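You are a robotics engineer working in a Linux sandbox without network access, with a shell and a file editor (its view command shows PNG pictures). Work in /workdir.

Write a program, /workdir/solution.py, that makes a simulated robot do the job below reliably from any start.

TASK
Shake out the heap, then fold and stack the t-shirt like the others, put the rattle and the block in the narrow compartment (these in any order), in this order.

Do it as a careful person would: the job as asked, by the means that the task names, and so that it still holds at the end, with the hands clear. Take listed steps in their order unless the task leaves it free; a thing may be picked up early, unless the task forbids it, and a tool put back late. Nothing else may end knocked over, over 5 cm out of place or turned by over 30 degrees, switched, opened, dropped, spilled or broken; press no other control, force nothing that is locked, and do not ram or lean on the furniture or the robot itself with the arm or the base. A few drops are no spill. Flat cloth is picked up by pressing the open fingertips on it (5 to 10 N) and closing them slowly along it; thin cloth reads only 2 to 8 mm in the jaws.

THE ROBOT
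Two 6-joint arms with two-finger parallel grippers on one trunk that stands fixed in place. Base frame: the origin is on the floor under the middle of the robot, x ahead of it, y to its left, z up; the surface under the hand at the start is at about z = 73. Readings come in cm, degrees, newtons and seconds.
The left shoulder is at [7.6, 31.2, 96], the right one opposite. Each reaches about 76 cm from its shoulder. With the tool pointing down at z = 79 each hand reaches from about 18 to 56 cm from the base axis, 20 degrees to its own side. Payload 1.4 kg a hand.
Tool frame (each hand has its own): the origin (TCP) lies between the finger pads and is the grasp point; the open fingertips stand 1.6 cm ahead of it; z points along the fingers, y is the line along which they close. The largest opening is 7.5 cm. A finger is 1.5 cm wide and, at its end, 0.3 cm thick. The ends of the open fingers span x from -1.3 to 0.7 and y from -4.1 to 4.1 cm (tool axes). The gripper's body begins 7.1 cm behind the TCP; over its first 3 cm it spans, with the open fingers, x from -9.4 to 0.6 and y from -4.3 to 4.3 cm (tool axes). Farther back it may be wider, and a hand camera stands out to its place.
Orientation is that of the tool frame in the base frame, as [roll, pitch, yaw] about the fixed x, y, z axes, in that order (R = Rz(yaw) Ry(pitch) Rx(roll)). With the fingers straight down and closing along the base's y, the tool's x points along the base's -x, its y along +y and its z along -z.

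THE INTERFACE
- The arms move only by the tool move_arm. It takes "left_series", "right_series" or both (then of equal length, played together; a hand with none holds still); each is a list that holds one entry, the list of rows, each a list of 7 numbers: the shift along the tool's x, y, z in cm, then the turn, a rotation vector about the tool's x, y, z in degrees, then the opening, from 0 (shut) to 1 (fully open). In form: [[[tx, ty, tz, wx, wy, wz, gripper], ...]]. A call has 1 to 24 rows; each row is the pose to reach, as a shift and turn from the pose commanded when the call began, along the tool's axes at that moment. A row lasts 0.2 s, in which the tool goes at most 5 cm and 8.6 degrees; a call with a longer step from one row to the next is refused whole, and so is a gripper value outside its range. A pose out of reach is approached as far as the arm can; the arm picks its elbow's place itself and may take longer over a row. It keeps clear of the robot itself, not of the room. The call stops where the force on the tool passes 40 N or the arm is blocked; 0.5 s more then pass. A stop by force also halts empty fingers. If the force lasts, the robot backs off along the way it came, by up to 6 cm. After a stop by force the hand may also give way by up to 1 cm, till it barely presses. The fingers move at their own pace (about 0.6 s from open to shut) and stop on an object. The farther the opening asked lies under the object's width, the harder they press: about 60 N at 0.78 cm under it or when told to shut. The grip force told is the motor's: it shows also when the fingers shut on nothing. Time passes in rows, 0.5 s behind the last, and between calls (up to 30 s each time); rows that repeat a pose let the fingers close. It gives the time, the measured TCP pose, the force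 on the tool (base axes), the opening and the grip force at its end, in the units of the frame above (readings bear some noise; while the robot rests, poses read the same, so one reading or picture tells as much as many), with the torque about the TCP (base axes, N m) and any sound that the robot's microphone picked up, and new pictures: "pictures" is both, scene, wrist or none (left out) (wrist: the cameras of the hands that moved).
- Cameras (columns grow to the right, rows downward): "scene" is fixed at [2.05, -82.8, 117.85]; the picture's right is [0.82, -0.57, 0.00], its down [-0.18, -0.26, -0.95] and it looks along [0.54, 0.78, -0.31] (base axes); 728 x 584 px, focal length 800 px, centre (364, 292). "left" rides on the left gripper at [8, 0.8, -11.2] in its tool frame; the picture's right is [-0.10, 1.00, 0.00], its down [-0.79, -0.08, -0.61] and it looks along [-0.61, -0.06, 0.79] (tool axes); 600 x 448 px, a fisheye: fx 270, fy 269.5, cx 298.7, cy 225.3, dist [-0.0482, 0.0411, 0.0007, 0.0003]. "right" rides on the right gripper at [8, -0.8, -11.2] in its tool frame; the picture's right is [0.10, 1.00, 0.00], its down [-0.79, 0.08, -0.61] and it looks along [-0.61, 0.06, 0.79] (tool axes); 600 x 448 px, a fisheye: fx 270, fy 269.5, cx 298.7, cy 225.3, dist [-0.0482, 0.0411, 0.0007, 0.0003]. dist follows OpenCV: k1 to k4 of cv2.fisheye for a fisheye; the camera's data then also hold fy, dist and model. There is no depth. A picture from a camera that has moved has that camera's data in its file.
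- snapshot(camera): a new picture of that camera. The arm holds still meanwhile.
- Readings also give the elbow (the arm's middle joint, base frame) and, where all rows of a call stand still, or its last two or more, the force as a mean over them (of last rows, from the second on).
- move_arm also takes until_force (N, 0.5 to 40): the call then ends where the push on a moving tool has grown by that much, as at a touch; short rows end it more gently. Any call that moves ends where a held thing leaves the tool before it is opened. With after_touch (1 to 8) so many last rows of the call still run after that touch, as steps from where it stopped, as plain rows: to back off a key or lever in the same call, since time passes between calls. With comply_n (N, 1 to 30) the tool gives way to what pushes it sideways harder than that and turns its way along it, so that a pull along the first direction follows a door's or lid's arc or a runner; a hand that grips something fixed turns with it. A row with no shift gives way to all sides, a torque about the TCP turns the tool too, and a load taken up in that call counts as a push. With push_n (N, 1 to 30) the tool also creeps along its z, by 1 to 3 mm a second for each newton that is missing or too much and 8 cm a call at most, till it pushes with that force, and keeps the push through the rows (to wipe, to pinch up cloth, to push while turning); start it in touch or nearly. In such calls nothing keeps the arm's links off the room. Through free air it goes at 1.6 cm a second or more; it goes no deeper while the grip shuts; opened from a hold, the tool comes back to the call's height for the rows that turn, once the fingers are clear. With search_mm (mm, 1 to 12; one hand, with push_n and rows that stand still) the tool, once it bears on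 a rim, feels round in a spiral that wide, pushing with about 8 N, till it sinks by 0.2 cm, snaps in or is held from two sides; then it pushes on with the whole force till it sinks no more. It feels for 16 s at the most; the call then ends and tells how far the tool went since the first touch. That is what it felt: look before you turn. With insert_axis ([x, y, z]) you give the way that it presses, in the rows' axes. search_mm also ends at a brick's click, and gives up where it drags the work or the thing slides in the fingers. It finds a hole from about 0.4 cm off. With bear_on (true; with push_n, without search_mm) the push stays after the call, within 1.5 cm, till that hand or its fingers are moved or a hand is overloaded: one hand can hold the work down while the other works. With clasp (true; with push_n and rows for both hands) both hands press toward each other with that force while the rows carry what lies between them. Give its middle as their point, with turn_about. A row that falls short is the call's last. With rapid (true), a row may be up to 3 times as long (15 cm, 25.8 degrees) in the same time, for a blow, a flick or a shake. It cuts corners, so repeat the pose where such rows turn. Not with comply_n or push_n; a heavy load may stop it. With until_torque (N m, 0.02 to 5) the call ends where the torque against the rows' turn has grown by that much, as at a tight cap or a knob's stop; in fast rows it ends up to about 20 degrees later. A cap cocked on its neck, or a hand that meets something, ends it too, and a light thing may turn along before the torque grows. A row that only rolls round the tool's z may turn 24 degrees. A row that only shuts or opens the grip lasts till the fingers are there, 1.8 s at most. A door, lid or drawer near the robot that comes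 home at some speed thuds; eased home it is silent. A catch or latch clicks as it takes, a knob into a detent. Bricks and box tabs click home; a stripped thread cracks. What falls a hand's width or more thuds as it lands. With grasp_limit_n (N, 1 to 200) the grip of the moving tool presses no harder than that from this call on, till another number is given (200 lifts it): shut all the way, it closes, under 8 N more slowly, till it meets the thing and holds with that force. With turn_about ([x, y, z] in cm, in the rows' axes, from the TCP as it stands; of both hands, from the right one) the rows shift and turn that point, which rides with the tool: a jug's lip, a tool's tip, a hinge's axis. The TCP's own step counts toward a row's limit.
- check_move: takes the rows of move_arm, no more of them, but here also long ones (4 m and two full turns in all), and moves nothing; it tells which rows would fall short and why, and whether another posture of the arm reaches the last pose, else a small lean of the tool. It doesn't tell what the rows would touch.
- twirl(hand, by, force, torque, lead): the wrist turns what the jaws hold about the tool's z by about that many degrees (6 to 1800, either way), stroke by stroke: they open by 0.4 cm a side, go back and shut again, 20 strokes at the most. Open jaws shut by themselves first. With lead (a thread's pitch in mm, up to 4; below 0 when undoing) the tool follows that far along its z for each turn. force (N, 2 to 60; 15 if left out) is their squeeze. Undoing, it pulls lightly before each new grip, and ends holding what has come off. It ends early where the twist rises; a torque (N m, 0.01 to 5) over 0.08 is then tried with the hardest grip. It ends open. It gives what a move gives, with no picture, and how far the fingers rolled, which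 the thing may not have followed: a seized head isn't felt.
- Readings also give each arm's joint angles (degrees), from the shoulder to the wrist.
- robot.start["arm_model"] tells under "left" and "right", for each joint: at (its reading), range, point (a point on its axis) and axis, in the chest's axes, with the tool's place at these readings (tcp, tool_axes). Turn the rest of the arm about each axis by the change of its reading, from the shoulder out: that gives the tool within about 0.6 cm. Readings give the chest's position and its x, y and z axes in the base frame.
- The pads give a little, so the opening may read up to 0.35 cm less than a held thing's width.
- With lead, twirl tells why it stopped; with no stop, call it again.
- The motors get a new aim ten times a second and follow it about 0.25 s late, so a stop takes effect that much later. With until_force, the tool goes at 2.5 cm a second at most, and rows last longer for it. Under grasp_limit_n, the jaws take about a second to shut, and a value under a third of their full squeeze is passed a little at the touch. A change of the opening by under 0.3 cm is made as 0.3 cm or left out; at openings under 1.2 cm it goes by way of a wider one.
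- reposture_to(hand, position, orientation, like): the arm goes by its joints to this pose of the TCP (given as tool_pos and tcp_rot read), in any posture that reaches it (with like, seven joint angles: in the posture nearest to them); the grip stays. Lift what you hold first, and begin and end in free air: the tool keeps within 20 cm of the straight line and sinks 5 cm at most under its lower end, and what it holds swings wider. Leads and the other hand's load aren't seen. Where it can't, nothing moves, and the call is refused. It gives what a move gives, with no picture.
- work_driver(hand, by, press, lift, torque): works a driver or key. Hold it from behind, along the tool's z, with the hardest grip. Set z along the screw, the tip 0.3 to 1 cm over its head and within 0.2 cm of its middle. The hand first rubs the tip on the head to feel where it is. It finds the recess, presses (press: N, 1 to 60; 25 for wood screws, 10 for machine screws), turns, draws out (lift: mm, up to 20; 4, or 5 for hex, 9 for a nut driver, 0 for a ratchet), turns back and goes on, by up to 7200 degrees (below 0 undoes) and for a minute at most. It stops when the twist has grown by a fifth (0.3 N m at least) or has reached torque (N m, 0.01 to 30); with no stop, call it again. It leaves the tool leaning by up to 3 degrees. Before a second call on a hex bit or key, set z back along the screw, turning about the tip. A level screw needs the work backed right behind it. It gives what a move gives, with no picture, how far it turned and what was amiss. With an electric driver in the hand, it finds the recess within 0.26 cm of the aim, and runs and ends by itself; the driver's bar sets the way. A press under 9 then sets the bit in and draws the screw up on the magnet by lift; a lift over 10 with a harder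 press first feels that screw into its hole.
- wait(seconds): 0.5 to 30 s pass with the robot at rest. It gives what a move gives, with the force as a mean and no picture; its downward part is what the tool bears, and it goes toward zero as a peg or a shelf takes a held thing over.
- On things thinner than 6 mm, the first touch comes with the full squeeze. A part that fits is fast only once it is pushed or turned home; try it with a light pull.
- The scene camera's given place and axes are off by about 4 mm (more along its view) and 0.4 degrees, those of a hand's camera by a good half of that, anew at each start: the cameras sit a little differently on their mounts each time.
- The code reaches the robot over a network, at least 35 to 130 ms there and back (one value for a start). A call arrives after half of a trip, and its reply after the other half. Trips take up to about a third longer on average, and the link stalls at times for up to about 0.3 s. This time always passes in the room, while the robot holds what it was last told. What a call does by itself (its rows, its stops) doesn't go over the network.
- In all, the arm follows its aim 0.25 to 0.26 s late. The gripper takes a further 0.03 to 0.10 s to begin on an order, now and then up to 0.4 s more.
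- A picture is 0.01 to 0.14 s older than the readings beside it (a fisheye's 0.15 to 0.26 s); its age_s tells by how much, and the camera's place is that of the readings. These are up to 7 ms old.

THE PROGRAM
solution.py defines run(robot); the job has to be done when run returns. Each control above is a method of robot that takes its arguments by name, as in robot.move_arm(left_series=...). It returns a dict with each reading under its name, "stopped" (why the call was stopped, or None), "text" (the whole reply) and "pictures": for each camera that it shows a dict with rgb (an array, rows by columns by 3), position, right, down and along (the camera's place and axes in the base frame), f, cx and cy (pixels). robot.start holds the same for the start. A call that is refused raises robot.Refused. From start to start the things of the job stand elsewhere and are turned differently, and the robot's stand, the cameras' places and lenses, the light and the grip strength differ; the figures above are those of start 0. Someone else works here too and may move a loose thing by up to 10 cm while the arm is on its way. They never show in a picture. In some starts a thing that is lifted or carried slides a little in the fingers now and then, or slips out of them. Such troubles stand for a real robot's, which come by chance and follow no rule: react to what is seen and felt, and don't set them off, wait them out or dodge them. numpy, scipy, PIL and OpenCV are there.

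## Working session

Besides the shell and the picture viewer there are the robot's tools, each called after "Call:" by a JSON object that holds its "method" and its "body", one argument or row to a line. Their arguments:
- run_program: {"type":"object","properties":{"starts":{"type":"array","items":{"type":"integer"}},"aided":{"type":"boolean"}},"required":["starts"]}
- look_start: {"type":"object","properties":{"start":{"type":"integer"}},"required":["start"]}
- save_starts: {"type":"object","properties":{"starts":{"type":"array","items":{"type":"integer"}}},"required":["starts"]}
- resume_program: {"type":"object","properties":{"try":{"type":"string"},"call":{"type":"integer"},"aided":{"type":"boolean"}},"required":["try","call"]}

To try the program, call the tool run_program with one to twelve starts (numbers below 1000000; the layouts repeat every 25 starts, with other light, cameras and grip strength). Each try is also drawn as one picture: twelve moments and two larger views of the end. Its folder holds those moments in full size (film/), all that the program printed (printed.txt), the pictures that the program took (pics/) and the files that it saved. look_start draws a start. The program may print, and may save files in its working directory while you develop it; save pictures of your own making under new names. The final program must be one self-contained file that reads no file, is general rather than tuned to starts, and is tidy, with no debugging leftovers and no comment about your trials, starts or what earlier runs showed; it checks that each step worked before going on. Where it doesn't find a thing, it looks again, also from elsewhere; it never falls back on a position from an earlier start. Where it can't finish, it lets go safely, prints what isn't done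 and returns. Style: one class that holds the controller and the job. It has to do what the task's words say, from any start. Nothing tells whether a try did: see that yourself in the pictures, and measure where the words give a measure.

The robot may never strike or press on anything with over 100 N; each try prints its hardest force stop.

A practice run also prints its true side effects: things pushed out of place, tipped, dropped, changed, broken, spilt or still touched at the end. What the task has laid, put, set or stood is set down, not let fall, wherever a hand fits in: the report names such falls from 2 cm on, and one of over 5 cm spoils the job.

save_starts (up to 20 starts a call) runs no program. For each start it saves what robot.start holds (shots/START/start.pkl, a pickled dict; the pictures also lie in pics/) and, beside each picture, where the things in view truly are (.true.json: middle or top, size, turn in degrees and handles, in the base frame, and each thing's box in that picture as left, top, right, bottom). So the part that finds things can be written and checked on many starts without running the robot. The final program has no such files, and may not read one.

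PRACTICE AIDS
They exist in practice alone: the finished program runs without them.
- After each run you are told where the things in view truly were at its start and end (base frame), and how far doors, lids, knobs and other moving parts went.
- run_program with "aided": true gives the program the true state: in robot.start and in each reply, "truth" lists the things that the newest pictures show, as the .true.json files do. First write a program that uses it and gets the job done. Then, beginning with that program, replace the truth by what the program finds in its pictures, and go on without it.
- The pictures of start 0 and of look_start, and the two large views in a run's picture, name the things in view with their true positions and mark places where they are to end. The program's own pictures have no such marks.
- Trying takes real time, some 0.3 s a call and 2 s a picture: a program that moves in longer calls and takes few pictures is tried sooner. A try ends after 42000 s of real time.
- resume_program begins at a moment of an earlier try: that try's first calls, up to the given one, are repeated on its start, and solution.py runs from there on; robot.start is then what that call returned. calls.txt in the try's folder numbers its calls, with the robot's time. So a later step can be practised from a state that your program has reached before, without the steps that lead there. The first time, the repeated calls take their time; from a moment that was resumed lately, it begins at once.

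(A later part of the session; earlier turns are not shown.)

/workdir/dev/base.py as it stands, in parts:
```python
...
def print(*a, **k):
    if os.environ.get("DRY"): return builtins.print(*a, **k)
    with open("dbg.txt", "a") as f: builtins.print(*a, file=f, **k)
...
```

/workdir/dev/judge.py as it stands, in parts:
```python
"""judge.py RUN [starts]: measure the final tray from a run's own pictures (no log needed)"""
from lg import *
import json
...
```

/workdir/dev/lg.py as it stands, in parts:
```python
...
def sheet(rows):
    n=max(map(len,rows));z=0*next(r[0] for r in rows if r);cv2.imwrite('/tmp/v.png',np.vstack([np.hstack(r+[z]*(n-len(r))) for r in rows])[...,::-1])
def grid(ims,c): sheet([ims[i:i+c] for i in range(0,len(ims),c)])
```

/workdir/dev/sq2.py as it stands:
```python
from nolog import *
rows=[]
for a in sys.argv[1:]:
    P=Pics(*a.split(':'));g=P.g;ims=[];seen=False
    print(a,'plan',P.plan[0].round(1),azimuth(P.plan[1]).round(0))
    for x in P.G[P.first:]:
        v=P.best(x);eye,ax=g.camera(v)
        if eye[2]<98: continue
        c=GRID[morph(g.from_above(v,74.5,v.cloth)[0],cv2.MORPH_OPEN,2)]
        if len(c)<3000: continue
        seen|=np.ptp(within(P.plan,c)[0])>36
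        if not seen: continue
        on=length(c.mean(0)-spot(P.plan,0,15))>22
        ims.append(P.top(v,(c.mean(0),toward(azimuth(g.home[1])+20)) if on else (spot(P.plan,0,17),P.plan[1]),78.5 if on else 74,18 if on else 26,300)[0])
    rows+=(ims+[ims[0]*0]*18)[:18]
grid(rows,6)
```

Call:
{"method": "run_program", "body": {
  "starts": [648,649,650,651,652,653,654,655,656,657,658,659]
}}

```text
start 648: the program ran to its end; ended at 464 s after 233 calls; force stops 0; side effects: none; picture: runs/057_start648/film.png
truly, at the start (base frame, cm): green baby t-shirt middle [47.5, 10.5, 75.3], its own corners (two of the hem, then the upper outer ends) [[39.7, 5.8, 73.2], [48.2, 2.5, 74.5], [55.6, 3.9, 74.1], [41.0, 19.1, 73.1]], the middle of its top edge [58.8, 10.7, 74.5], 24% lying open; rattle middle [48.3, 32.0, 74.6], turned 156.0 degrees; narrow compartment top [65.2, -33.3, 73.6], turned -106.0 degrees; block middle [33.2, 46.7, 74.9], turned -21.0 degrees; folded baby t-shirt middle [48.1, -28.8, 76.6], turned -105.0 degrees; folded baby t-shirt middle [48.5, -28.5, 74.6], turned -107.0 degrees
truly, at the end (base frame, cm): green baby t-shirt middle [46.4, -27.9, 79.1], its own corners (two of the hem, then the upper outer ends) [[51.1, -25.3, 78.5], [49.8, -31.5, 78.5], [52.8, -26.8, 79.2], [50.9, -31.7, 78.5]], the middle of its top edge [56.6, -28.7, 77.8], 27% lying open; rattle middle [64.2, -36.6, 75.2], turned -104.0 degrees; narrow compartment top [64.5, -32.4, 73.6], turned -104.0 degrees; block middle [66.5, -26.5, 75.5], turned -134.0 degrees; folded baby t-shirt middle [47.1, -28.6, 76.6], turned -103.0 degrees; folded baby t-shirt middle [47.6, -28.1, 74.6], turned -105.0 degrees; wooden gift tray middle [52.0, -29.3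, 74.3], turned -104.0 degrees
truly, parts that move: light switch rocker turns from -7 (shut) to 7 (open) degrees: -7 at the start, -7 to -7 on the way, -7 at the end

start 649: the program ran to its end; ended at 459 s after 243 calls; force stops 0; side effects: none; picture: runs/057_start649/film.png
truly, at the start (base frame, cm): green baby t-shirt middle [36.6, 13.3, 75.3], its own corners (two of the hem, then the upper outer ends) [[27.5, 12.5, 73.2], [33.7, 5.8, 74.5], [40.9, 3.9, 74.1], [34.4, 23.9, 73.1]], the middle of its top edge [46.8, 8.6, 74.5], 24% lying open; rattle middle [57.3, 55.4, 74.6], turned 93.0 degrees; narrow compartment top [53.1, -25.8, 73.6], turned -110.0 degrees; block middle [26.6, 52.6, 74.9], turned 27.0 degrees; folded baby t-shirt middle [36.3, -20.0, 76.6], turned -109.0 degrees; folded baby t-shirt middle [36.6, -19.7, 74.6], turned -112.0 degrees; wooden gift tray middle [41.0, -21.3, 74.3], turned -110.0 degrees
truly, at the end (base frame, cm): green baby t-shirt middle [36.0, -20.8, 79.0], its own corners (two of the hem, then the upper outer ends) [[43.2, -20.7, 78.9], [39.2, -25.7, 79.0], [42.0, -20.1, 79.4], [36.5, -17.3, 79.3]], the middle of its top edge [45.0, -25.8, 77.6], 29% lying open; rattle middle [51.0, -30.0, 75.2], turned 69.0 degrees; narrow compartment top [52.9, -26.2, 73.6], turned -110.0 degrees; block middle [54.4, -20.6, 75.5], turned -80.0 degrees; folded baby t-shirt middle [36.1, -20.5, 76.6], turned -109.0 degrees; folded baby t-shirt middle [36.5, -20.2, 74.6], turned -112.0 degrees; wooden gift tray middle [40.8, -21.8, 74.3], turned -110.0 degrees
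truly, parts that move: light switch rocker turns from -7 (shut) to 7 (open) degrees: -7 at the start, -7 to -7 on the way, -7 at the end
Trouble in spread: the shirt did not fall open.
Trouble in pack toys: a move was stopped: stopped in row 4 (left hand): the held thing left the tool; the commanded pose is now the measured one.

start 650: the program ran to its end; ended at 411 s after 247 calls; force stops 0; side effects: none; picture: runs/057_start650/film.png
truly, at the start (base frame, cm): green baby t-shirt middle [44.4, 3.1, 75.3], its own corners (two of the hem, then the upper outer ends) [[35.4, 2.1, 73.2], [41.7, -4.5, 74.5], [49.0, -6.2, 74.1], [41.9, 13.6, 73.1]], the middle of its top edge [54.7, -1.3, 74.5], 24% lying open; rattle middle [42.5, 17.4, 74.6], turned -37.0 degrees; narrow compartment top [62.3, -28.6, 73.6], turned -84.0 degrees; block middle [57.9, 27.3, 74.9], turned 166.0 degrees; folded baby t-shirt middle [44.7, -30.8, 76.6], turned -83.0 degrees; folded baby t-shirt middle [45.2, -29.9, 74.6], turned -86.0 degrees; wooden gift tray middle [49.5, -29.9, 74.3], turned -84.0 degrees
truly, at the end (base frame, cm): green baby t-shirt middle [42.6, -30.1, 78.9], its own corners (two of the hem, then the upper outer ends) [[50.1, -28.3, 78.7], [45.2, -32.2, 78.5], [47.9, -26.3, 79.2], [47.1, -31.8, 78.1]], the middle of its top edge [52.7, -29.7, 77.8], 30% lying open; rattle middle [61.2, -32.6, 75.2], turned -83.0 degrees; narrow compartment top [61.4, -28.3, 73.6], turned -83.0 degrees; block middle [59.7, -22.5, 75.5], turned 98.0 degrees; folded baby t-shirt middle [43.8, -30.7, 76.6], turned -82.0 degrees
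truly, parts that move: light switch rocker turns from -7 (shut) to 7 (open) degrees: -7 at the start, -7 to -7 on the way, -7 at the end

start 651: the program ran to its end; ended at 427 s after 232 calls; force stops 0; side effects: none; picture: runs/057_start651/film.png
truly, at the start (base frame, cm): green baby t-shirt middle [53.4, -0.4, 75.3], its own corners (two of the hem, then the upper outer ends) [[45.0, -3.9, 73.2], [52.9, -8.5, 74.5], [60.4, -8.2, 74.1], [48.2, 9.0, 73.1]], the middle of its top edge [64.5, -1.9, 74.5], 24% lying open; rattle middle [51.9, 24.1, 74.6], turned 118.0 degrees; narrow compartment top [67.8, -37.7, 73.6], turned -106.0 degrees; block middle [43.0, 34.8, 74.9], turned -144.0 degrees; folded baby t-shirt middle [50.7, -33.2, 76.6], turned -105.0 degrees; folded baby t-shirt middle [51.0, -32.8, 74.6], turned -108.0 degrees; wooden gift tray middle [55.4, -34.1, 74.3], turned -106.0 degrees
truly, at the end (base frame, cm): green baby t-shirt middle [49.1, -32.7, 79.0], its own corners (two of the hem, then the upper outer ends) [[57.3, -31.2, 79.1], [53.3, -36.0, 78.9], [54.6, -32.6, 78.3], [51.0, -29.1, 78.4]], the middle of its top edge [59.0, -35.5, 77.8], 30% lying open; rattle middle [66.7, -40.8, 75.2], turned -103.0 degrees; narrow compartment top [67.1, -36.7, 73.6], turned -105.0 degrees; block middle [68.2, -29.6, 75.5], turned 137.0 degrees; folded baby t-shirt middle [49.8, -32.8, 76.6], turned -103.0 degrees; folded baby t-shirt middle [50.2, -32.2, 74.6], turned -106.0 degrees; wooden gift tray middle [54.6, -33.4, 74.3], turned -105.0 degrees
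truly, parts that move: light switch rocker turns from -7 (shut) to 7 (open) degrees: -7 at the start, -7 to -7 on the way, -7 at the end

start 652: the program ran to its end; ended at 412 s after 235 calls; force stops 0; side effects: none; picture: runs/057_start652/film.png
truly, at the start (base frame, cm): green baby t-shirt middle [39.7, -12.9, 75.3], its own corners (two of the hem, then the upper outer ends) [[30.6, -12.1, 73.2], [35.5, -19.8, 74.5], [42.3, -23.0, 74.1], [39.4, -2.2, 73.1]], the middle of its top edge [48.9, -19.4, 74.5], 24% lying open; rattle middle [43.2, 22.1, 74.6], turned -107.0 degrees; narrow compartment top [50.3, -52.3, 73.6], turned -85.0 degrees; block middle [32.3, 22.9, 74.9], turned 173.0 degrees; folded baby t-shirt middle [32.7, -54.1, 76.6], turned -84.0 degrees; folded baby t-shirt middle [33.2, -53.3, 74.6], turned -87.0 degrees
truly, at the end (base frame, cm): green baby t-shirt middle [32.6, -53.0, 78.9], its own corners (two of the hem, then the upper outer ends) [[38.0, -49.8, 78.2], [38.4, -58.0, 78.4], [37.9, -47.5, 79.4], [38.3, -55.9, 78.2]], the middle of its top edge [43.4, -53.6, 77.2], 29% lying open; rattle middle [50.2, -55.3, 75.2], turned -86.0 degrees; narrow compartment top [50.5, -52.2, 73.6], turned -86.0 degrees; block middle [49.2, -45.8, 75.5], turned 94.0 degrees; folded baby t-shirt middle [32.9, -53.9, 76.6], turned -85.0 degrees
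truly, parts that move: light switch rocker turns from -7 (shut) to 7 (open) degrees: -7 at the start, -7 to -7 on the way, -7 at the end; door lever turns from 0 (shut) to 40 (open) degrees: -0 at the start, -0 to -0 on the way, -0 at the end

start 653: the program ran to its end; ended at 428 s after 219 calls; force stops 0; side effects: none; picture: runs/057_start653/film.png
truly, at the start (base frame, cm): green baby t-shirt middle [30.7, -10.5, 75.3], its own corners (two of the hem, then the upper outer ends) [[21.6, -10.7, 73.2], [27.3, -17.8, 74.5], [34.4, -20.2, 74.1], [29.3, 0.1, 73.1]], the middle of its top edge [40.6, -15.9, 74.5], 24% lying open; rattle middle [40.9, 24.5, 74.6], turned 109.0 degrees; narrow compartment top [55.1, -43.7, 73.6], turned -85.0 degrees; block middle [29.3, 21.2, 74.9], turned 170.0 degrees; folded baby t-shirt middle [37.4, -45.6, 76.6], turned -84.0 degrees; folded baby t-shirt middle [37.9, -44.8, 74.6], turned -86.0 degrees; wooden gift tray middle [42.2, -44.8, 74.3], turned -85.0 degrees
truly, at the end (base frame, cm): green baby t-shirt middle [36.2, -45.4, 79.0], its own corners (two of the hem, then the upper outer ends) [[42.2, -45.2, 78.8], [42.3, -51.3, 78.6], [41.7, -42.9, 78.9], [34.2, -40.7, 78.8]], the middle of its top edge [46.5, -43.6, 78.1], 30% lying open; rattle middle [54.8, -47.4, 75.2], turned -85.0 degrees; narrow compartment top [54.6, -43.4, 73.6], turned -86.0 degrees; block middle [53.8, -37.0, 75.5], turned -175.0 degrees; folded baby t-shirt middle [37.0, -45.1, 76.6], turned -84.0 degrees; folded baby t-shirt middle [37.5, -44.4, 74.6], turned -87.0 degrees; wooden gift tray middle [41.8, -44.4, 74.3], turned -86.0 degrees; light switch rocker middle [68.6, 32.0, 114.3], turned to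 -7.0 degrees (shut -7.0, open 7.0)
truly, parts that move: light switch rocker turns from -7 (shut) to 7 (open) degrees: -7 at the start, -7 to -7 on the way, -7 at the end

start 654: the program ran to its end; ended at 496 s after 236 calls; force stops 0; side effects: none; picture: runs/057_start654/film.png
truly, at the start (base frame, cm): green baby t-shirt middle [35.3, -29.7, 75.3], its own corners (two of the hem, then the upper outer ends) [[26.6, -27.1, 73.2], [29.8, -35.7, 74.5], [35.8, -40.1, 74.1], [37.2, -19.2, 73.1]], the middle of its top edge [43.0, -38.0, 74.5], 24% lying open; rattle middle [70.5, -25.7, 74.6], turned -153.0 degrees; narrow compartment top [28.4, -63.4, 73.6], turned -127.0 degrees; block middle [71.0, 4.5, 74.9], turned -92.0 degrees; folded baby t-shirt middle [14.0, -53.0, 76.6], turned -126.0 degrees; folded baby t-shirt middle [15.0, -52.7, 74.6], turned -128.0 degrees; wooden gift tray middle [18.1, -55.6, 74.3], turned -127.0 degrees
truly, at the end (base frame, cm): green baby t-shirt middle [12.1, -58.0, 79.0], its own corners (two of the hem, then the upper outer ends) [[14.7, -48.4, 75.9], [16.4, -61.2, 78.7], [18.1, -58.2, 77.8], [15.7, -55.1, 78.4]], the middle of its top edge [23.3, -61.7, 77.6], 33% lying open; rattle middle [30.0, -65.6, 75.2], turned 73.0 degrees; narrow compartment top [30.9, -62.5, 73.6], turned -108.0 degrees; block middle [32.6, -55.8, 75.5], turned 163.0 degrees; folded baby t-shirt middle [13.6, -57.8, 76.6], turned -104.0 degrees; folded baby t-shirt middle [14.5, -57.2, 74.6], turned -109.0 degrees; wooden gift tray middle [18.6, -58.6, 74.3], turned -108.0 degrees
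truly, parts that move: light switch rocker turns from -7 (shut) to 7 (open) degrees: -7 at the start, -7 to -7 on the way, -7 at the end
Trouble in square up: the shirt's size or edges are off those of the pile.

start 655: the program ran to its end; ended at 427 s after 239 calls; force stops 0; side effects: none; picture: runs/057_start655/film.png
truly, at the start (base frame, cm): green baby t-shirt middle [48.0, -10.4, 75.3], its own corners (two of the hem, then the upper outer ends) [[39.3, -12.9, 73.2], [46.6, -18.3, 74.5], [54.1, -18.8, 74.1], [43.9, -0.5, 73.1]], the middle of its top edge [58.9, -13.1, 74.5], 24% lying open; rattle middle [55.7, 19.2, 74.6], turned -28.0 degrees; narrow compartment top [65.6, -50.8, 73.6], turned -101.0 degrees; block middle [40.2, 23.2, 74.9], turned 59.0 degrees; folded baby t-shirt middle [48.1, -47.8, 76.6], turned -100.0 degrees; folded baby t-shirt middle [48.6, -47.4, 74.6], turned -102.0 degrees; wooden gift tray middle [53.0, -48.3, 74.3], turned -101.0 degrees
truly, at the end (base frame, cm): green baby t-shirt middle [48.8, -45.5, 79.1], its own corners (two of the hem, then the upper outer ends) [[56.1, -46.9, 79.5], [55.9, -48.4, 78.9], [52.6, -42.7, 80.1], [47.9, -41.7, 78.9]], the middle of its top edge [57.4, -48.7, 78.7], 26% lying open; rattle middle [65.6, -52.9, 75.2], turned 78.0 degrees; narrow compartment top [65.7, -50.0, 73.6], turned -102.0 degrees; block middle [67.5, -43.5, 75.5], turned 4.0 degrees
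truly, parts that move: light switch rocker turns from -7 (shut) to 7 (open) degrees: -7 at the start, -7 to -7 on the way, -7 at the end

start 656: the program ran to its end; ended at 414 s after 221 calls; force stops 0; side effects: baby tee is still touched; picture: runs/057_start656/film.png
truly, at the start (base frame, cm): green baby t-shirt middle [41.0, -31.5, 75.3], its own corners (two of the hem, then the upper outer ends) [[33.8, -25.9, 73.2], [33.7, -35.0, 74.5], [37.7, -41.3, 74.1], [46.6, -22.3, 73.1]], the middle of its top edge [45.2, -41.9, 74.5], 24% lying open; rattle middle [58.0, 2.8, 74.6], turned -12.0 degrees; narrow compartment top [24.0, -61.8, 73.6], turned -144.0 degrees; block middle [43.2, -11.3, 74.9], turned -13.0 degrees; folded baby t-shirt middle [13.3, -47.6, 76.6], turned -143.0 degrees; folded baby t-shirt middle [13.9, -47.7, 74.6], turned -145.0 degrees; wooden gift tray middle [16.5, -51.3, 74.3], turned -144.0 degrees
truly, at the end (base frame, cm): green baby t-shirt middle [16.3, -51.3, 79.1], its own corners (two of the hem, then the upper outer ends) [[17.3, -57.9, 78.8], [17.8, -55.6, 78.9], [19.0, -57.8, 79.2], [19.5, -51.4, 78.6]], the middle of its top edge [17.3, -61.1, 77.0], 28% lying open; rattle middle [16.6, -68.6, 75.2], turned -167.0 degrees; narrow compartment top [20.1, -68.1, 73.6], turned -168.0 degrees; block middle [26.1, -65.9, 75.5], turned -62.0 degrees; folded baby t-shirt middle [15.9, -50.8, 76.6], turned -166.0 degrees; folded baby t-shirt middle [16.4, -50.6, 74.6], turned -169.0 degrees; wooden gift tray middle [17.3, -55.5, 74.3], turned -168.0 degrees
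truly, parts that move: light switch rocker turns from -7 (shut) to 7 (open) degrees: -7 at the start, -7 to -7 on the way, -7 at the end
Not done: keeping the shirt clear of the robot (the tray's place lies under its beam).

start 657: the program ran to its end; ended at 401 s after 227 calls; force stops 0; side effects: none; picture: runs/057_start657/film.png
truly, at the start (base frame, cm): green baby t-shirt middle [41.3, -3.2, 75.3], its own corners (two of the hem, then the upper outer ends) [[32.3, -4.2, 73.2], [38.6, -10.8, 74.5], [45.9, -12.5, 74.1], [38.9, 7.3, 73.1]], the middle of its top edge [51.6, -7.6, 74.4], 24% lying open; rattle middle [31.7, 32.6, 74.6], turned 120.0 degrees; narrow compartment top [61.7, -35.4, 73.6], turned -92.0 degrees; block middle [43.2, 16.3, 74.9], turned -137.0 degrees; folded baby t-shirt middle [44.0, -35.3, 76.6], turned -91.0 degrees; folded baby t-shirt middle [44.6, -34.7, 74.6], turned -93.0 degrees; wooden gift tray middle [48.9, -35.0, 74.3], turned -92.0 degrees
truly, at the end (base frame, cm): green baby t-shirt middle [42.5, -33.9, 79.0], its own corners (two of the hem, then the upper outer ends) [[48.3, -33.8, 78.5], [46.8, -34.8, 78.8], [48.4, -31.3, 79.5], [47.9, -37.3, 78.7]], the middle of its top edge [53.0, -33.4, 77.6], 29% lying open; rattle middle [59.8, -39.0, 75.2], turned -94.0 degrees; narrow compartment top [60.6, -35.1, 73.6], turned -94.0 degrees; block middle [60.4, -28.8, 75.5], turned -168.0 degrees; folded baby t-shirt middle [42.8, -34.2, 76.6], turned -93.0 degrees
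truly, parts that move: light switch rocker turns from -7 (shut) to 7 (open) degrees: -7 at the start, -7 to -7 on the way, -7 at the end

start 658: the program ran to its end; ended at 440 s after 225 calls; force stops 0; side effects: none; picture: runs/057_start658/film.png
truly, at the start (base frame, cm): green baby t-shirt middle [33.4, -42.1, 75.3], its own corners (two of the hem, then the upper outer ends) [[24.5, -40.2, 73.2], [28.4, -48.4, 74.5], [34.8, -52.4, 74.1], [34.4, -31.4, 73.1]], the middle of its top edge [41.8, -49.6, 74.5], 24% lying open; rattle middle [57.6, -0.3, 74.6], turned 117.0 degrees; narrow compartment top [23.4, -70.6, 73.6], turned -144.0 degrees; block middle [55.5, -15.6, 74.9], turned 109.0 degrees; folded baby t-shirt middle [12.6, -56.5, 76.6], turned -143.0 degrees; folded baby t-shirt middle [13.2, -56.6, 74.6], turned -145.0 degrees; wooden gift tray middle [15.8, -60.2, 74.3], turned -144.0 degrees
truly, at the end (base frame, cm): green baby t-shirt middle [13.8, -57.0, 79.0], its own corners (two of the hem, then the upper outer ends) [[17.3, -61.2, 78.8], [13.5, -65.9, 78.8], [17.1, -61.3, 78.2], [14.7, -55.7, 78.1]], the middle of its top edge [19.0, -65.7, 77.8], 30% lying open; rattle middle [18.9, -75.4, 75.2], turned 26.0 degrees; narrow compartment top [21.8, -73.6, 73.6], turned -154.0 degrees; block middle [27.7, -71.1, 75.5], turned 27.0 degrees; folded baby t-shirt middle [13.8, -57.8, 76.6], turned -153.0 degrees; folded baby t-shirt middle [14.2, -57.8, 74.6], turned -156.0 degrees
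truly, parts that move: light switch rocker turns from -7 (shut) to 7 (open) degrees: -7 at the start, -7 to -7 on the way, -7 at the end
Trouble in pack toys: a move was stopped: stopped in row 4 (right hand): the held thing left the tool; the commanded pose is now the measured one.

start 659: the program ran to its end; ended at 438 s after 232 calls; force stops 0; side effects: baby tee is still touched; picture: runs/057_start659/film.png
truly, at the start (base frame, cm): green baby t-shirt middle [49.6, -5.7, 75.3], its own corners (two of the hem, then the upper outer ends) [[43.4, 1.0, 73.2], [41.9, -8.0, 74.5], [44.8, -14.9, 74.1], [56.6, 2.4, 73.1]], the middle of its top edge [52.1, -16.7, 74.5], 24% lying open; rattle middle [67.6, 14.9, 74.6], turned -97.0 degrees; narrow compartment top [30.0, -47.1, 73.6], turned -138.0 degrees; block middle [51.2, 21.8, 74.9], turned 148.0 degrees; folded baby t-shirt middle [18.0, -34.1, 76.6], turned -137.0 degrees; folded baby t-shirt middle [18.7, -34.1, 74.6], turned -140.0 degrees; wooden gift tray middle [21.5, -37.5, 74.3], turned -138.0 degrees
truly, at the end (base frame, cm): green baby t-shirt middle [22.7, -33.5, 79.2], its own corners (two of the hem, then the upper outer ends) [[27.5, -38.5, 78.8], [22.0, -37.5, 78.4], [26.2, -38.5, 79.9], [21.9, -35.6, 79.3]], the middle of its top edge [25.3, -42.8, 78.0], 26% lying open; rattle middle [23.2, -53.6, 75.2], turned 16.0 degrees; narrow compartment top [27.2, -52.3, 73.6], turned -165.0 degrees; block middle [33.0, -51.3, 75.5], turned 30.0 degrees; folded baby t-shirt middle [21.7, -35.2, 76.6], turned -165.0 degrees; folded baby t-shirt middle [22.5, -35.3, 74.6], turned -166.0 degrees; wooden gift tray middle [23.8, -39.9, 74.3], turned -165.0 degrees
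truly, parts that move: light switch rocker turns from -7 (shut) to 7 (open) degrees: -7 at the start, -7 to -7 on the way, -7 at the end
Not done: keeping the shirt clear of the robot (the tray's place lies under its beam).
```

```bash
cd /workdir/dev; (for s in 648,649,650 651,652,653 654,655,656 657,658,659; do (sed "s#/tmp/v.png#/tmp/j_$s.png#" lg.py > /tmp/lg_$s.py; sed "s#^from lg import \*#exec(open('/tmp/lg_$s.py').read())#" judge.py > /tmp/judge_$s.py; python /tmp/judge_$s.py 057 $s > /tmp/j_$s.txt 2>&1) & done; wait); cat /tmp/j_6*.txt; python -c "
import cv2,numpy as np,glob
cv2.imwrite('/tmp/v.png',np.vstack([cv2.imread(f) for f in sorted(glob.glob('/tmp/j_6[45]*.png'))]))"
```

```text
648 size 17.8x20.1 edges [ 0.9 -1.  -0.   0.2] out 1.1 slant 4 | size 17.9x20.1 edges [ 1.  -1.1 -0.2  0.5] out 1.1 slant 3
649 size 18.6x19.6 edges [-0.2  0.9 -0.4  0.1] out 1.1 slant 15 | size 18.6x20.2 edges [-0.2  0.8 -0.4  0.7] out 1.0 slant 5
650 size 18.5x20.7 edges [0.4 0.1 0.6 0.2] out 1.1 slant 3 | size 18.5x20.5 edges [ 0.6 -0.   0.2  0.4] out 1.0 slant 3
651 size 19.7x20.1 edges [ 0.   1.7  0.3 -0.1] out 1.1 slant 15 | size 19.3x20.2 edges [-0.3  1.6  0.1  0.3] out 0.8 slant 3
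652 size 17.9x20.7 edges [ 0.1 -0.2 -0.6  1.4] out 0.9 slant 3 | size 18.2x20.0 edges [ 0.3 -0.1 -0.7  0.8] out 1.0 slant 23
653 size 19.7x20.6 edges [0.2 1.5 0.2 0.5] out 1.8 slant 4 | size 19.4x20.2 edges [0.2 1.2 0.1 0.2] out 1.7 slant 13
654 size 20.3x21.8 edges [0.6 1.8 1.  0.9] out 2.1 slant 5 | size 20.3x22.0 edges [0.7 1.6 1.  1.1] out 2.0 slant 6
655 size 17.6x19.1 edges [ 0.7 -1.2 -1.8  1. ] out 0.6 slant 3 | size 17.7x19.0 edges [ 0.8 -1.1 -1.8  1. ] out 0.5 slant 20
656 size 19.1x19.8 edges [ 0.1  1.  -0.8  0.6] out 1.2 slant 5 | size 19.1x18.8 edges [ 0.3  0.9 -1.7  0.6] out 1.1 slant 3
657 size 18.5x20.3 edges [ 0.8 -0.3 -0.6  1. ] out 0.7 slant 3 | size 18.6x20.4 edges [ 0.7 -0.2 -0.6  1.1] out 0.5 slant 2
658 size 19.0x20.2 edges [ 0.7  0.4 -0.1  0.4] out 0.9 slant 4 | size 19.2x20.3 edges [0.7 0.4 0.  0.4] out 0.8 slant 4
659 size 16.7x20.8 edges [-0.1 -1.2  1.6 -0.7] out 2.2 slant 6 | size 16.5x20.9 edges [-0.1 -1.4  1.5 -0.5] out 2.2 slant 6
```

View /tmp/v.png

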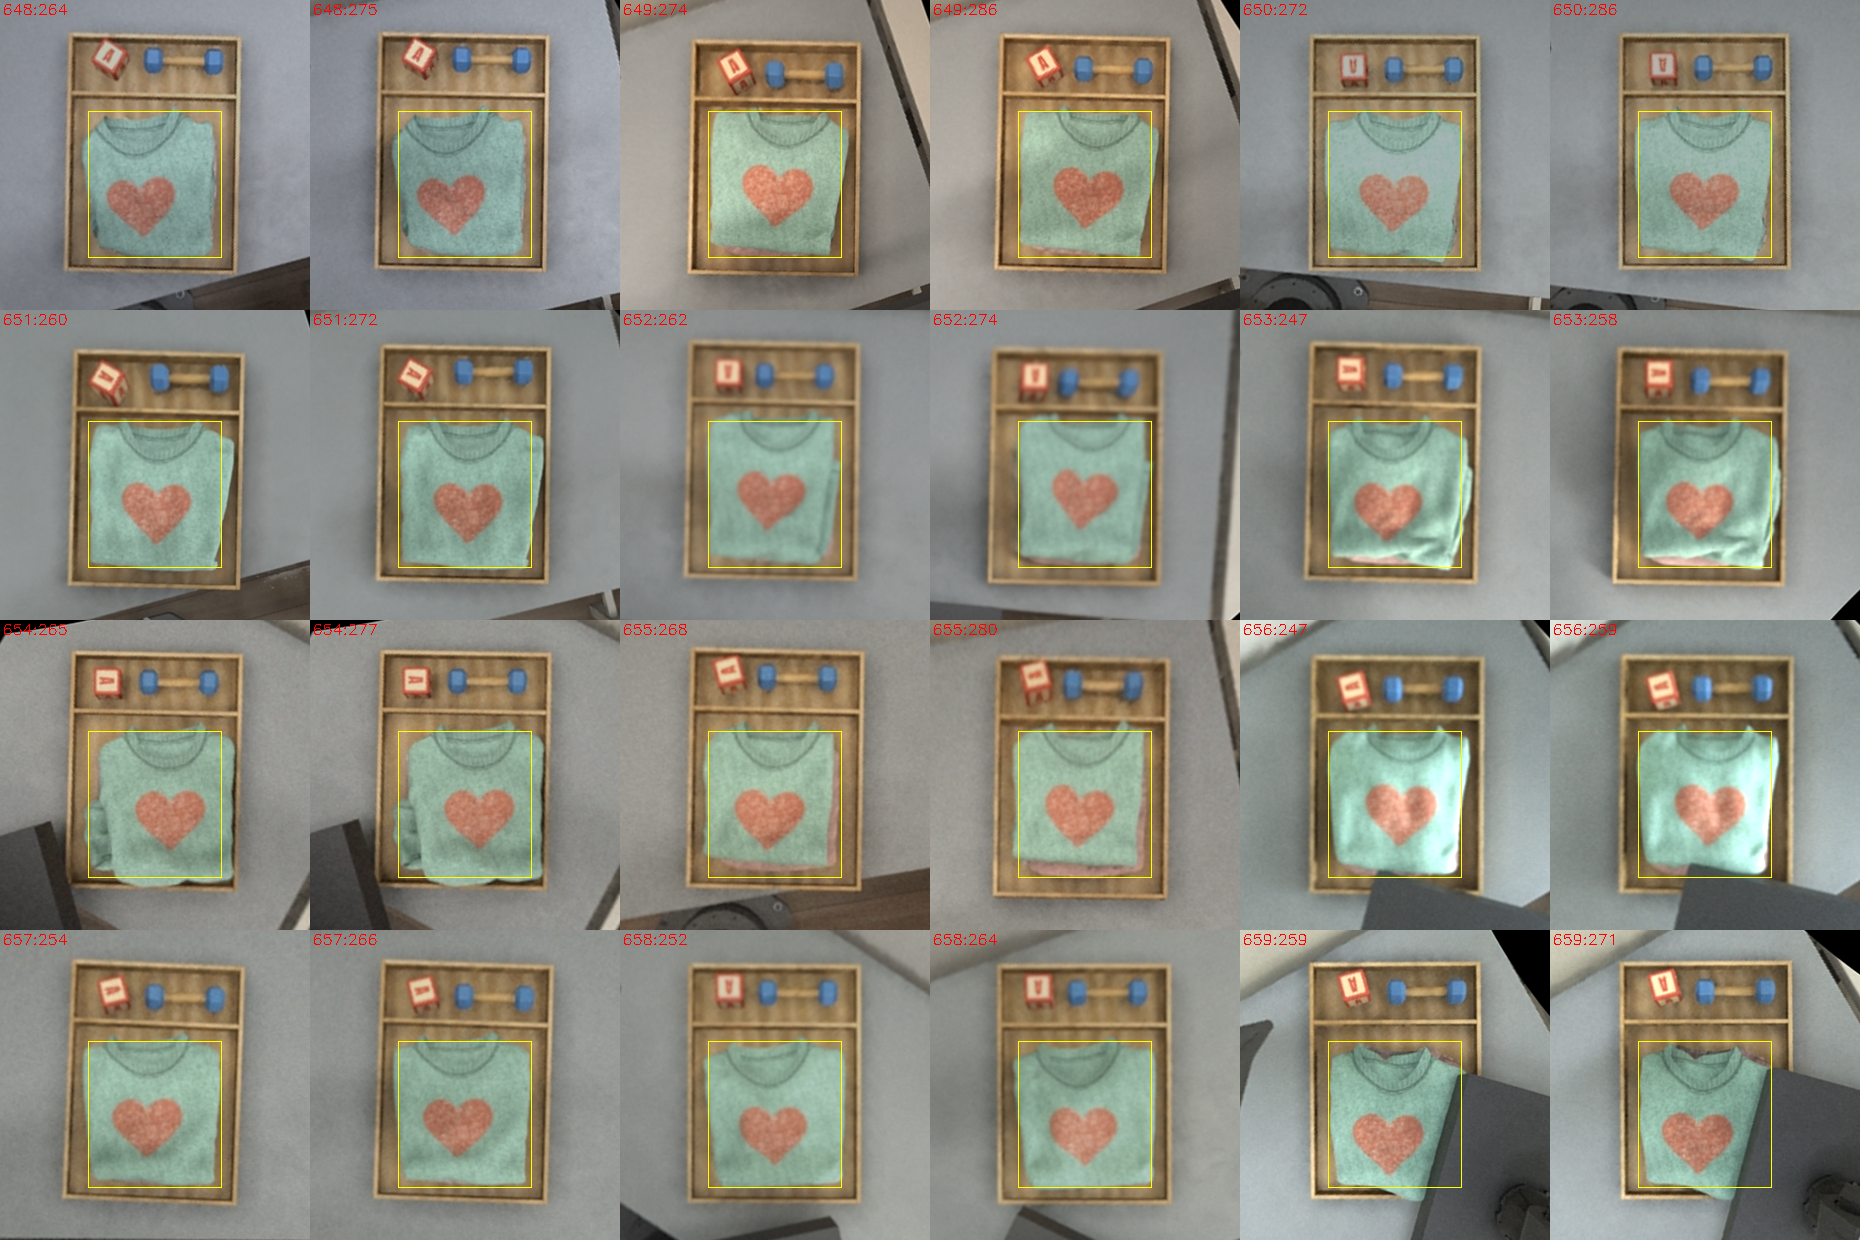

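```bash
cd /workdir/dev; python sq2.py 057:654 057:653 041:604 2>&1 | tail -4; python -c "
import cv2,numpy as np
a=cv2.imread('/tmp/v.png');print(a.shape);k=[a[i:i+300] for i in range(0,len(a),300) if a[i:i+300].any()];cv2.imwrite('/tmp/v.png',np.vstack(k))"; sed -n 1207,1273p ../solution.py
```

```text
057:654 plan [66.3 -7.6  0. ] -140.0
057:653 plan [61.1  7.6  0. ] 180.0
041:604 plan [65.7 -8.6  0. ] -140.0
(2700, 1800, 3)
    def fold_edge(self, point, inward, target, opening, height):
        """Fold an edge of the shirt over, with the hand that gets at it best."""
        grip = point, inward, azimuth(inward), 30
        costs = {hand: self.pinch_poses({hand: grip}, opening, 10)[1] + abs(length(target - ROOT[hand]) - 40)
                 for hand in HANDS}
        hand = min(HANDS, key=costs.get)
        way = self.turn_over(self.pinch({hand: grip}, opening, 10), {hand: target}, height, 48)
        self.release({hand: way * (1 + height / 6)}, 0.3)

    @staticmethod
    def face_collar(cloth, shirt):
        """The shirt's frame, turned toward the notch of its collar if the outline shows that."""
        x, y = within(shirt, cloth)
        places, span = np.arange(-4, 4.1, 0.25), np.arange(-6, 6.1, 0.25)
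        top = np.array([[np.max(y[np.abs(x - place - step) < 0.2], initial=0) for step in span] for place in places])
        (slopes, _), misfit = np.polyfit(span, (top - np.interp(np.abs(span), *COLLAR_OUTLINE.T)).T, 1, full=True)[:2]
        best = misfit.argmin()
        offset = places[best] if misfit[best] < 0.08 * len(span) and abs(slopes[best]) < 0.25 else -1
        return shirt[0], unit(36 * shirt[1] - offset * left_of(shirt[1]))

    def fold_sleeve(self, shirt, cloth, side):
        """Carry a sleeve across the chest, which folds that side of the shirt in."""
        out = spot((0, shirt[1]), 0.97 * side, -0.26, 0)
        chest = (np.abs(within(shirt, cloth)[1] - 27) < 2) & (outside(cloth, *self.table, TABLE_SIZE) < -1.5)
        point = farthest(cloth[chest], out, 2) - 2.6 * out
        x, y = within(shirt, point)
        crease, slant, z = (8.8, 2.8, 75.8) if side > 0 else (-8.6, 2.3, 75.2)
        self.fold_edge(point, -out, spot(shirt, 2 * crease - x, y + slant, z), 0.5, 0.7 * (abs(x) - 8))

    def refold_sleeve(self, shirt, cloth):
        """Fold in a sleeve that has fallen back, on the side where the chest juts out most over the waist."""
        x, y = within(shirt, cloth)
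        chest, waist = x[np.abs(y - 26) < 3], [x[np.abs(y - level) < 0.5] for level in range(15, 23)]
        side = max((-1, 1), key=lambda side: np.max(side * chest) - min(np.max(side * row) for row in waist))
        self.fold_sleeve((spot(shirt, side * (7 + np.min(side * chest)), 0), shirt[1]), cloth, side)

    def fold_hem(self, strip, cloth, side):
        """Fold in a corner of the hem that has not come over with the sleeve."""
        x, y = within(strip, cloth)
        edge, out = np.max(side * x[y < 13]), -side * left_of(strip[1])
        level = max(4.5, y[(y < 13) & (side * x > min(8.3, edge - 1.5))].mean())
        point = farthest(cloth[np.abs(y - level) < 0.7], out) - 3.2 * out
        travel = np.interp(edge, [9, 10.5, 11.7, 13.5], [4, 4.9, 6.3, 7.2])
        self.fold_edge(point, -out, at(point - travel * out, 74.6), 0.7, 3.5)

    def fold_sides(self, shirt):
        """Fold in the sleeves, then the sides near the hem, till a straight strip is left. Returns its points."""
        for step in range(8):
            cloth = self.see_shirt(shirt, 73.8)
            x, y = within(shirt, cloth)
            if np.ptp(y) < 31 or abs(y.min()) > 6:
                raise RuntimeError("the shirt is crumpled")
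            chest = x[np.abs(y - 26) < 3]
            sleeves = [side for side in (-1, 1) if np.max(side * chest) > 14]
            widths = {side: np.percentile(side * (x[y < y.min() + 13] - chest.mean()), 99.7) for side in (1, -1)}
            wider, slack = max(widths, key=widths.get), 0.8 * max(0, step - 3)
            if sleeves:
                self.fold_sleeve(self.face_collar(cloth, shirt), cloth, sleeves[0])
            elif np.ptp(chest) > 20 + slack:
                self.refold_sleeve(shirt, cloth)
            elif max(widths[wider] - 10.5, sum(widths.values()) - 17.3) > slack:
                self.fold_hem((spot(shirt, chest.mean(), y.min()), shirt[1]), cloth, wider)
            else:
                return cloth
        raise RuntimeError("the shirt's sides stick out")

    @staticmethod
```

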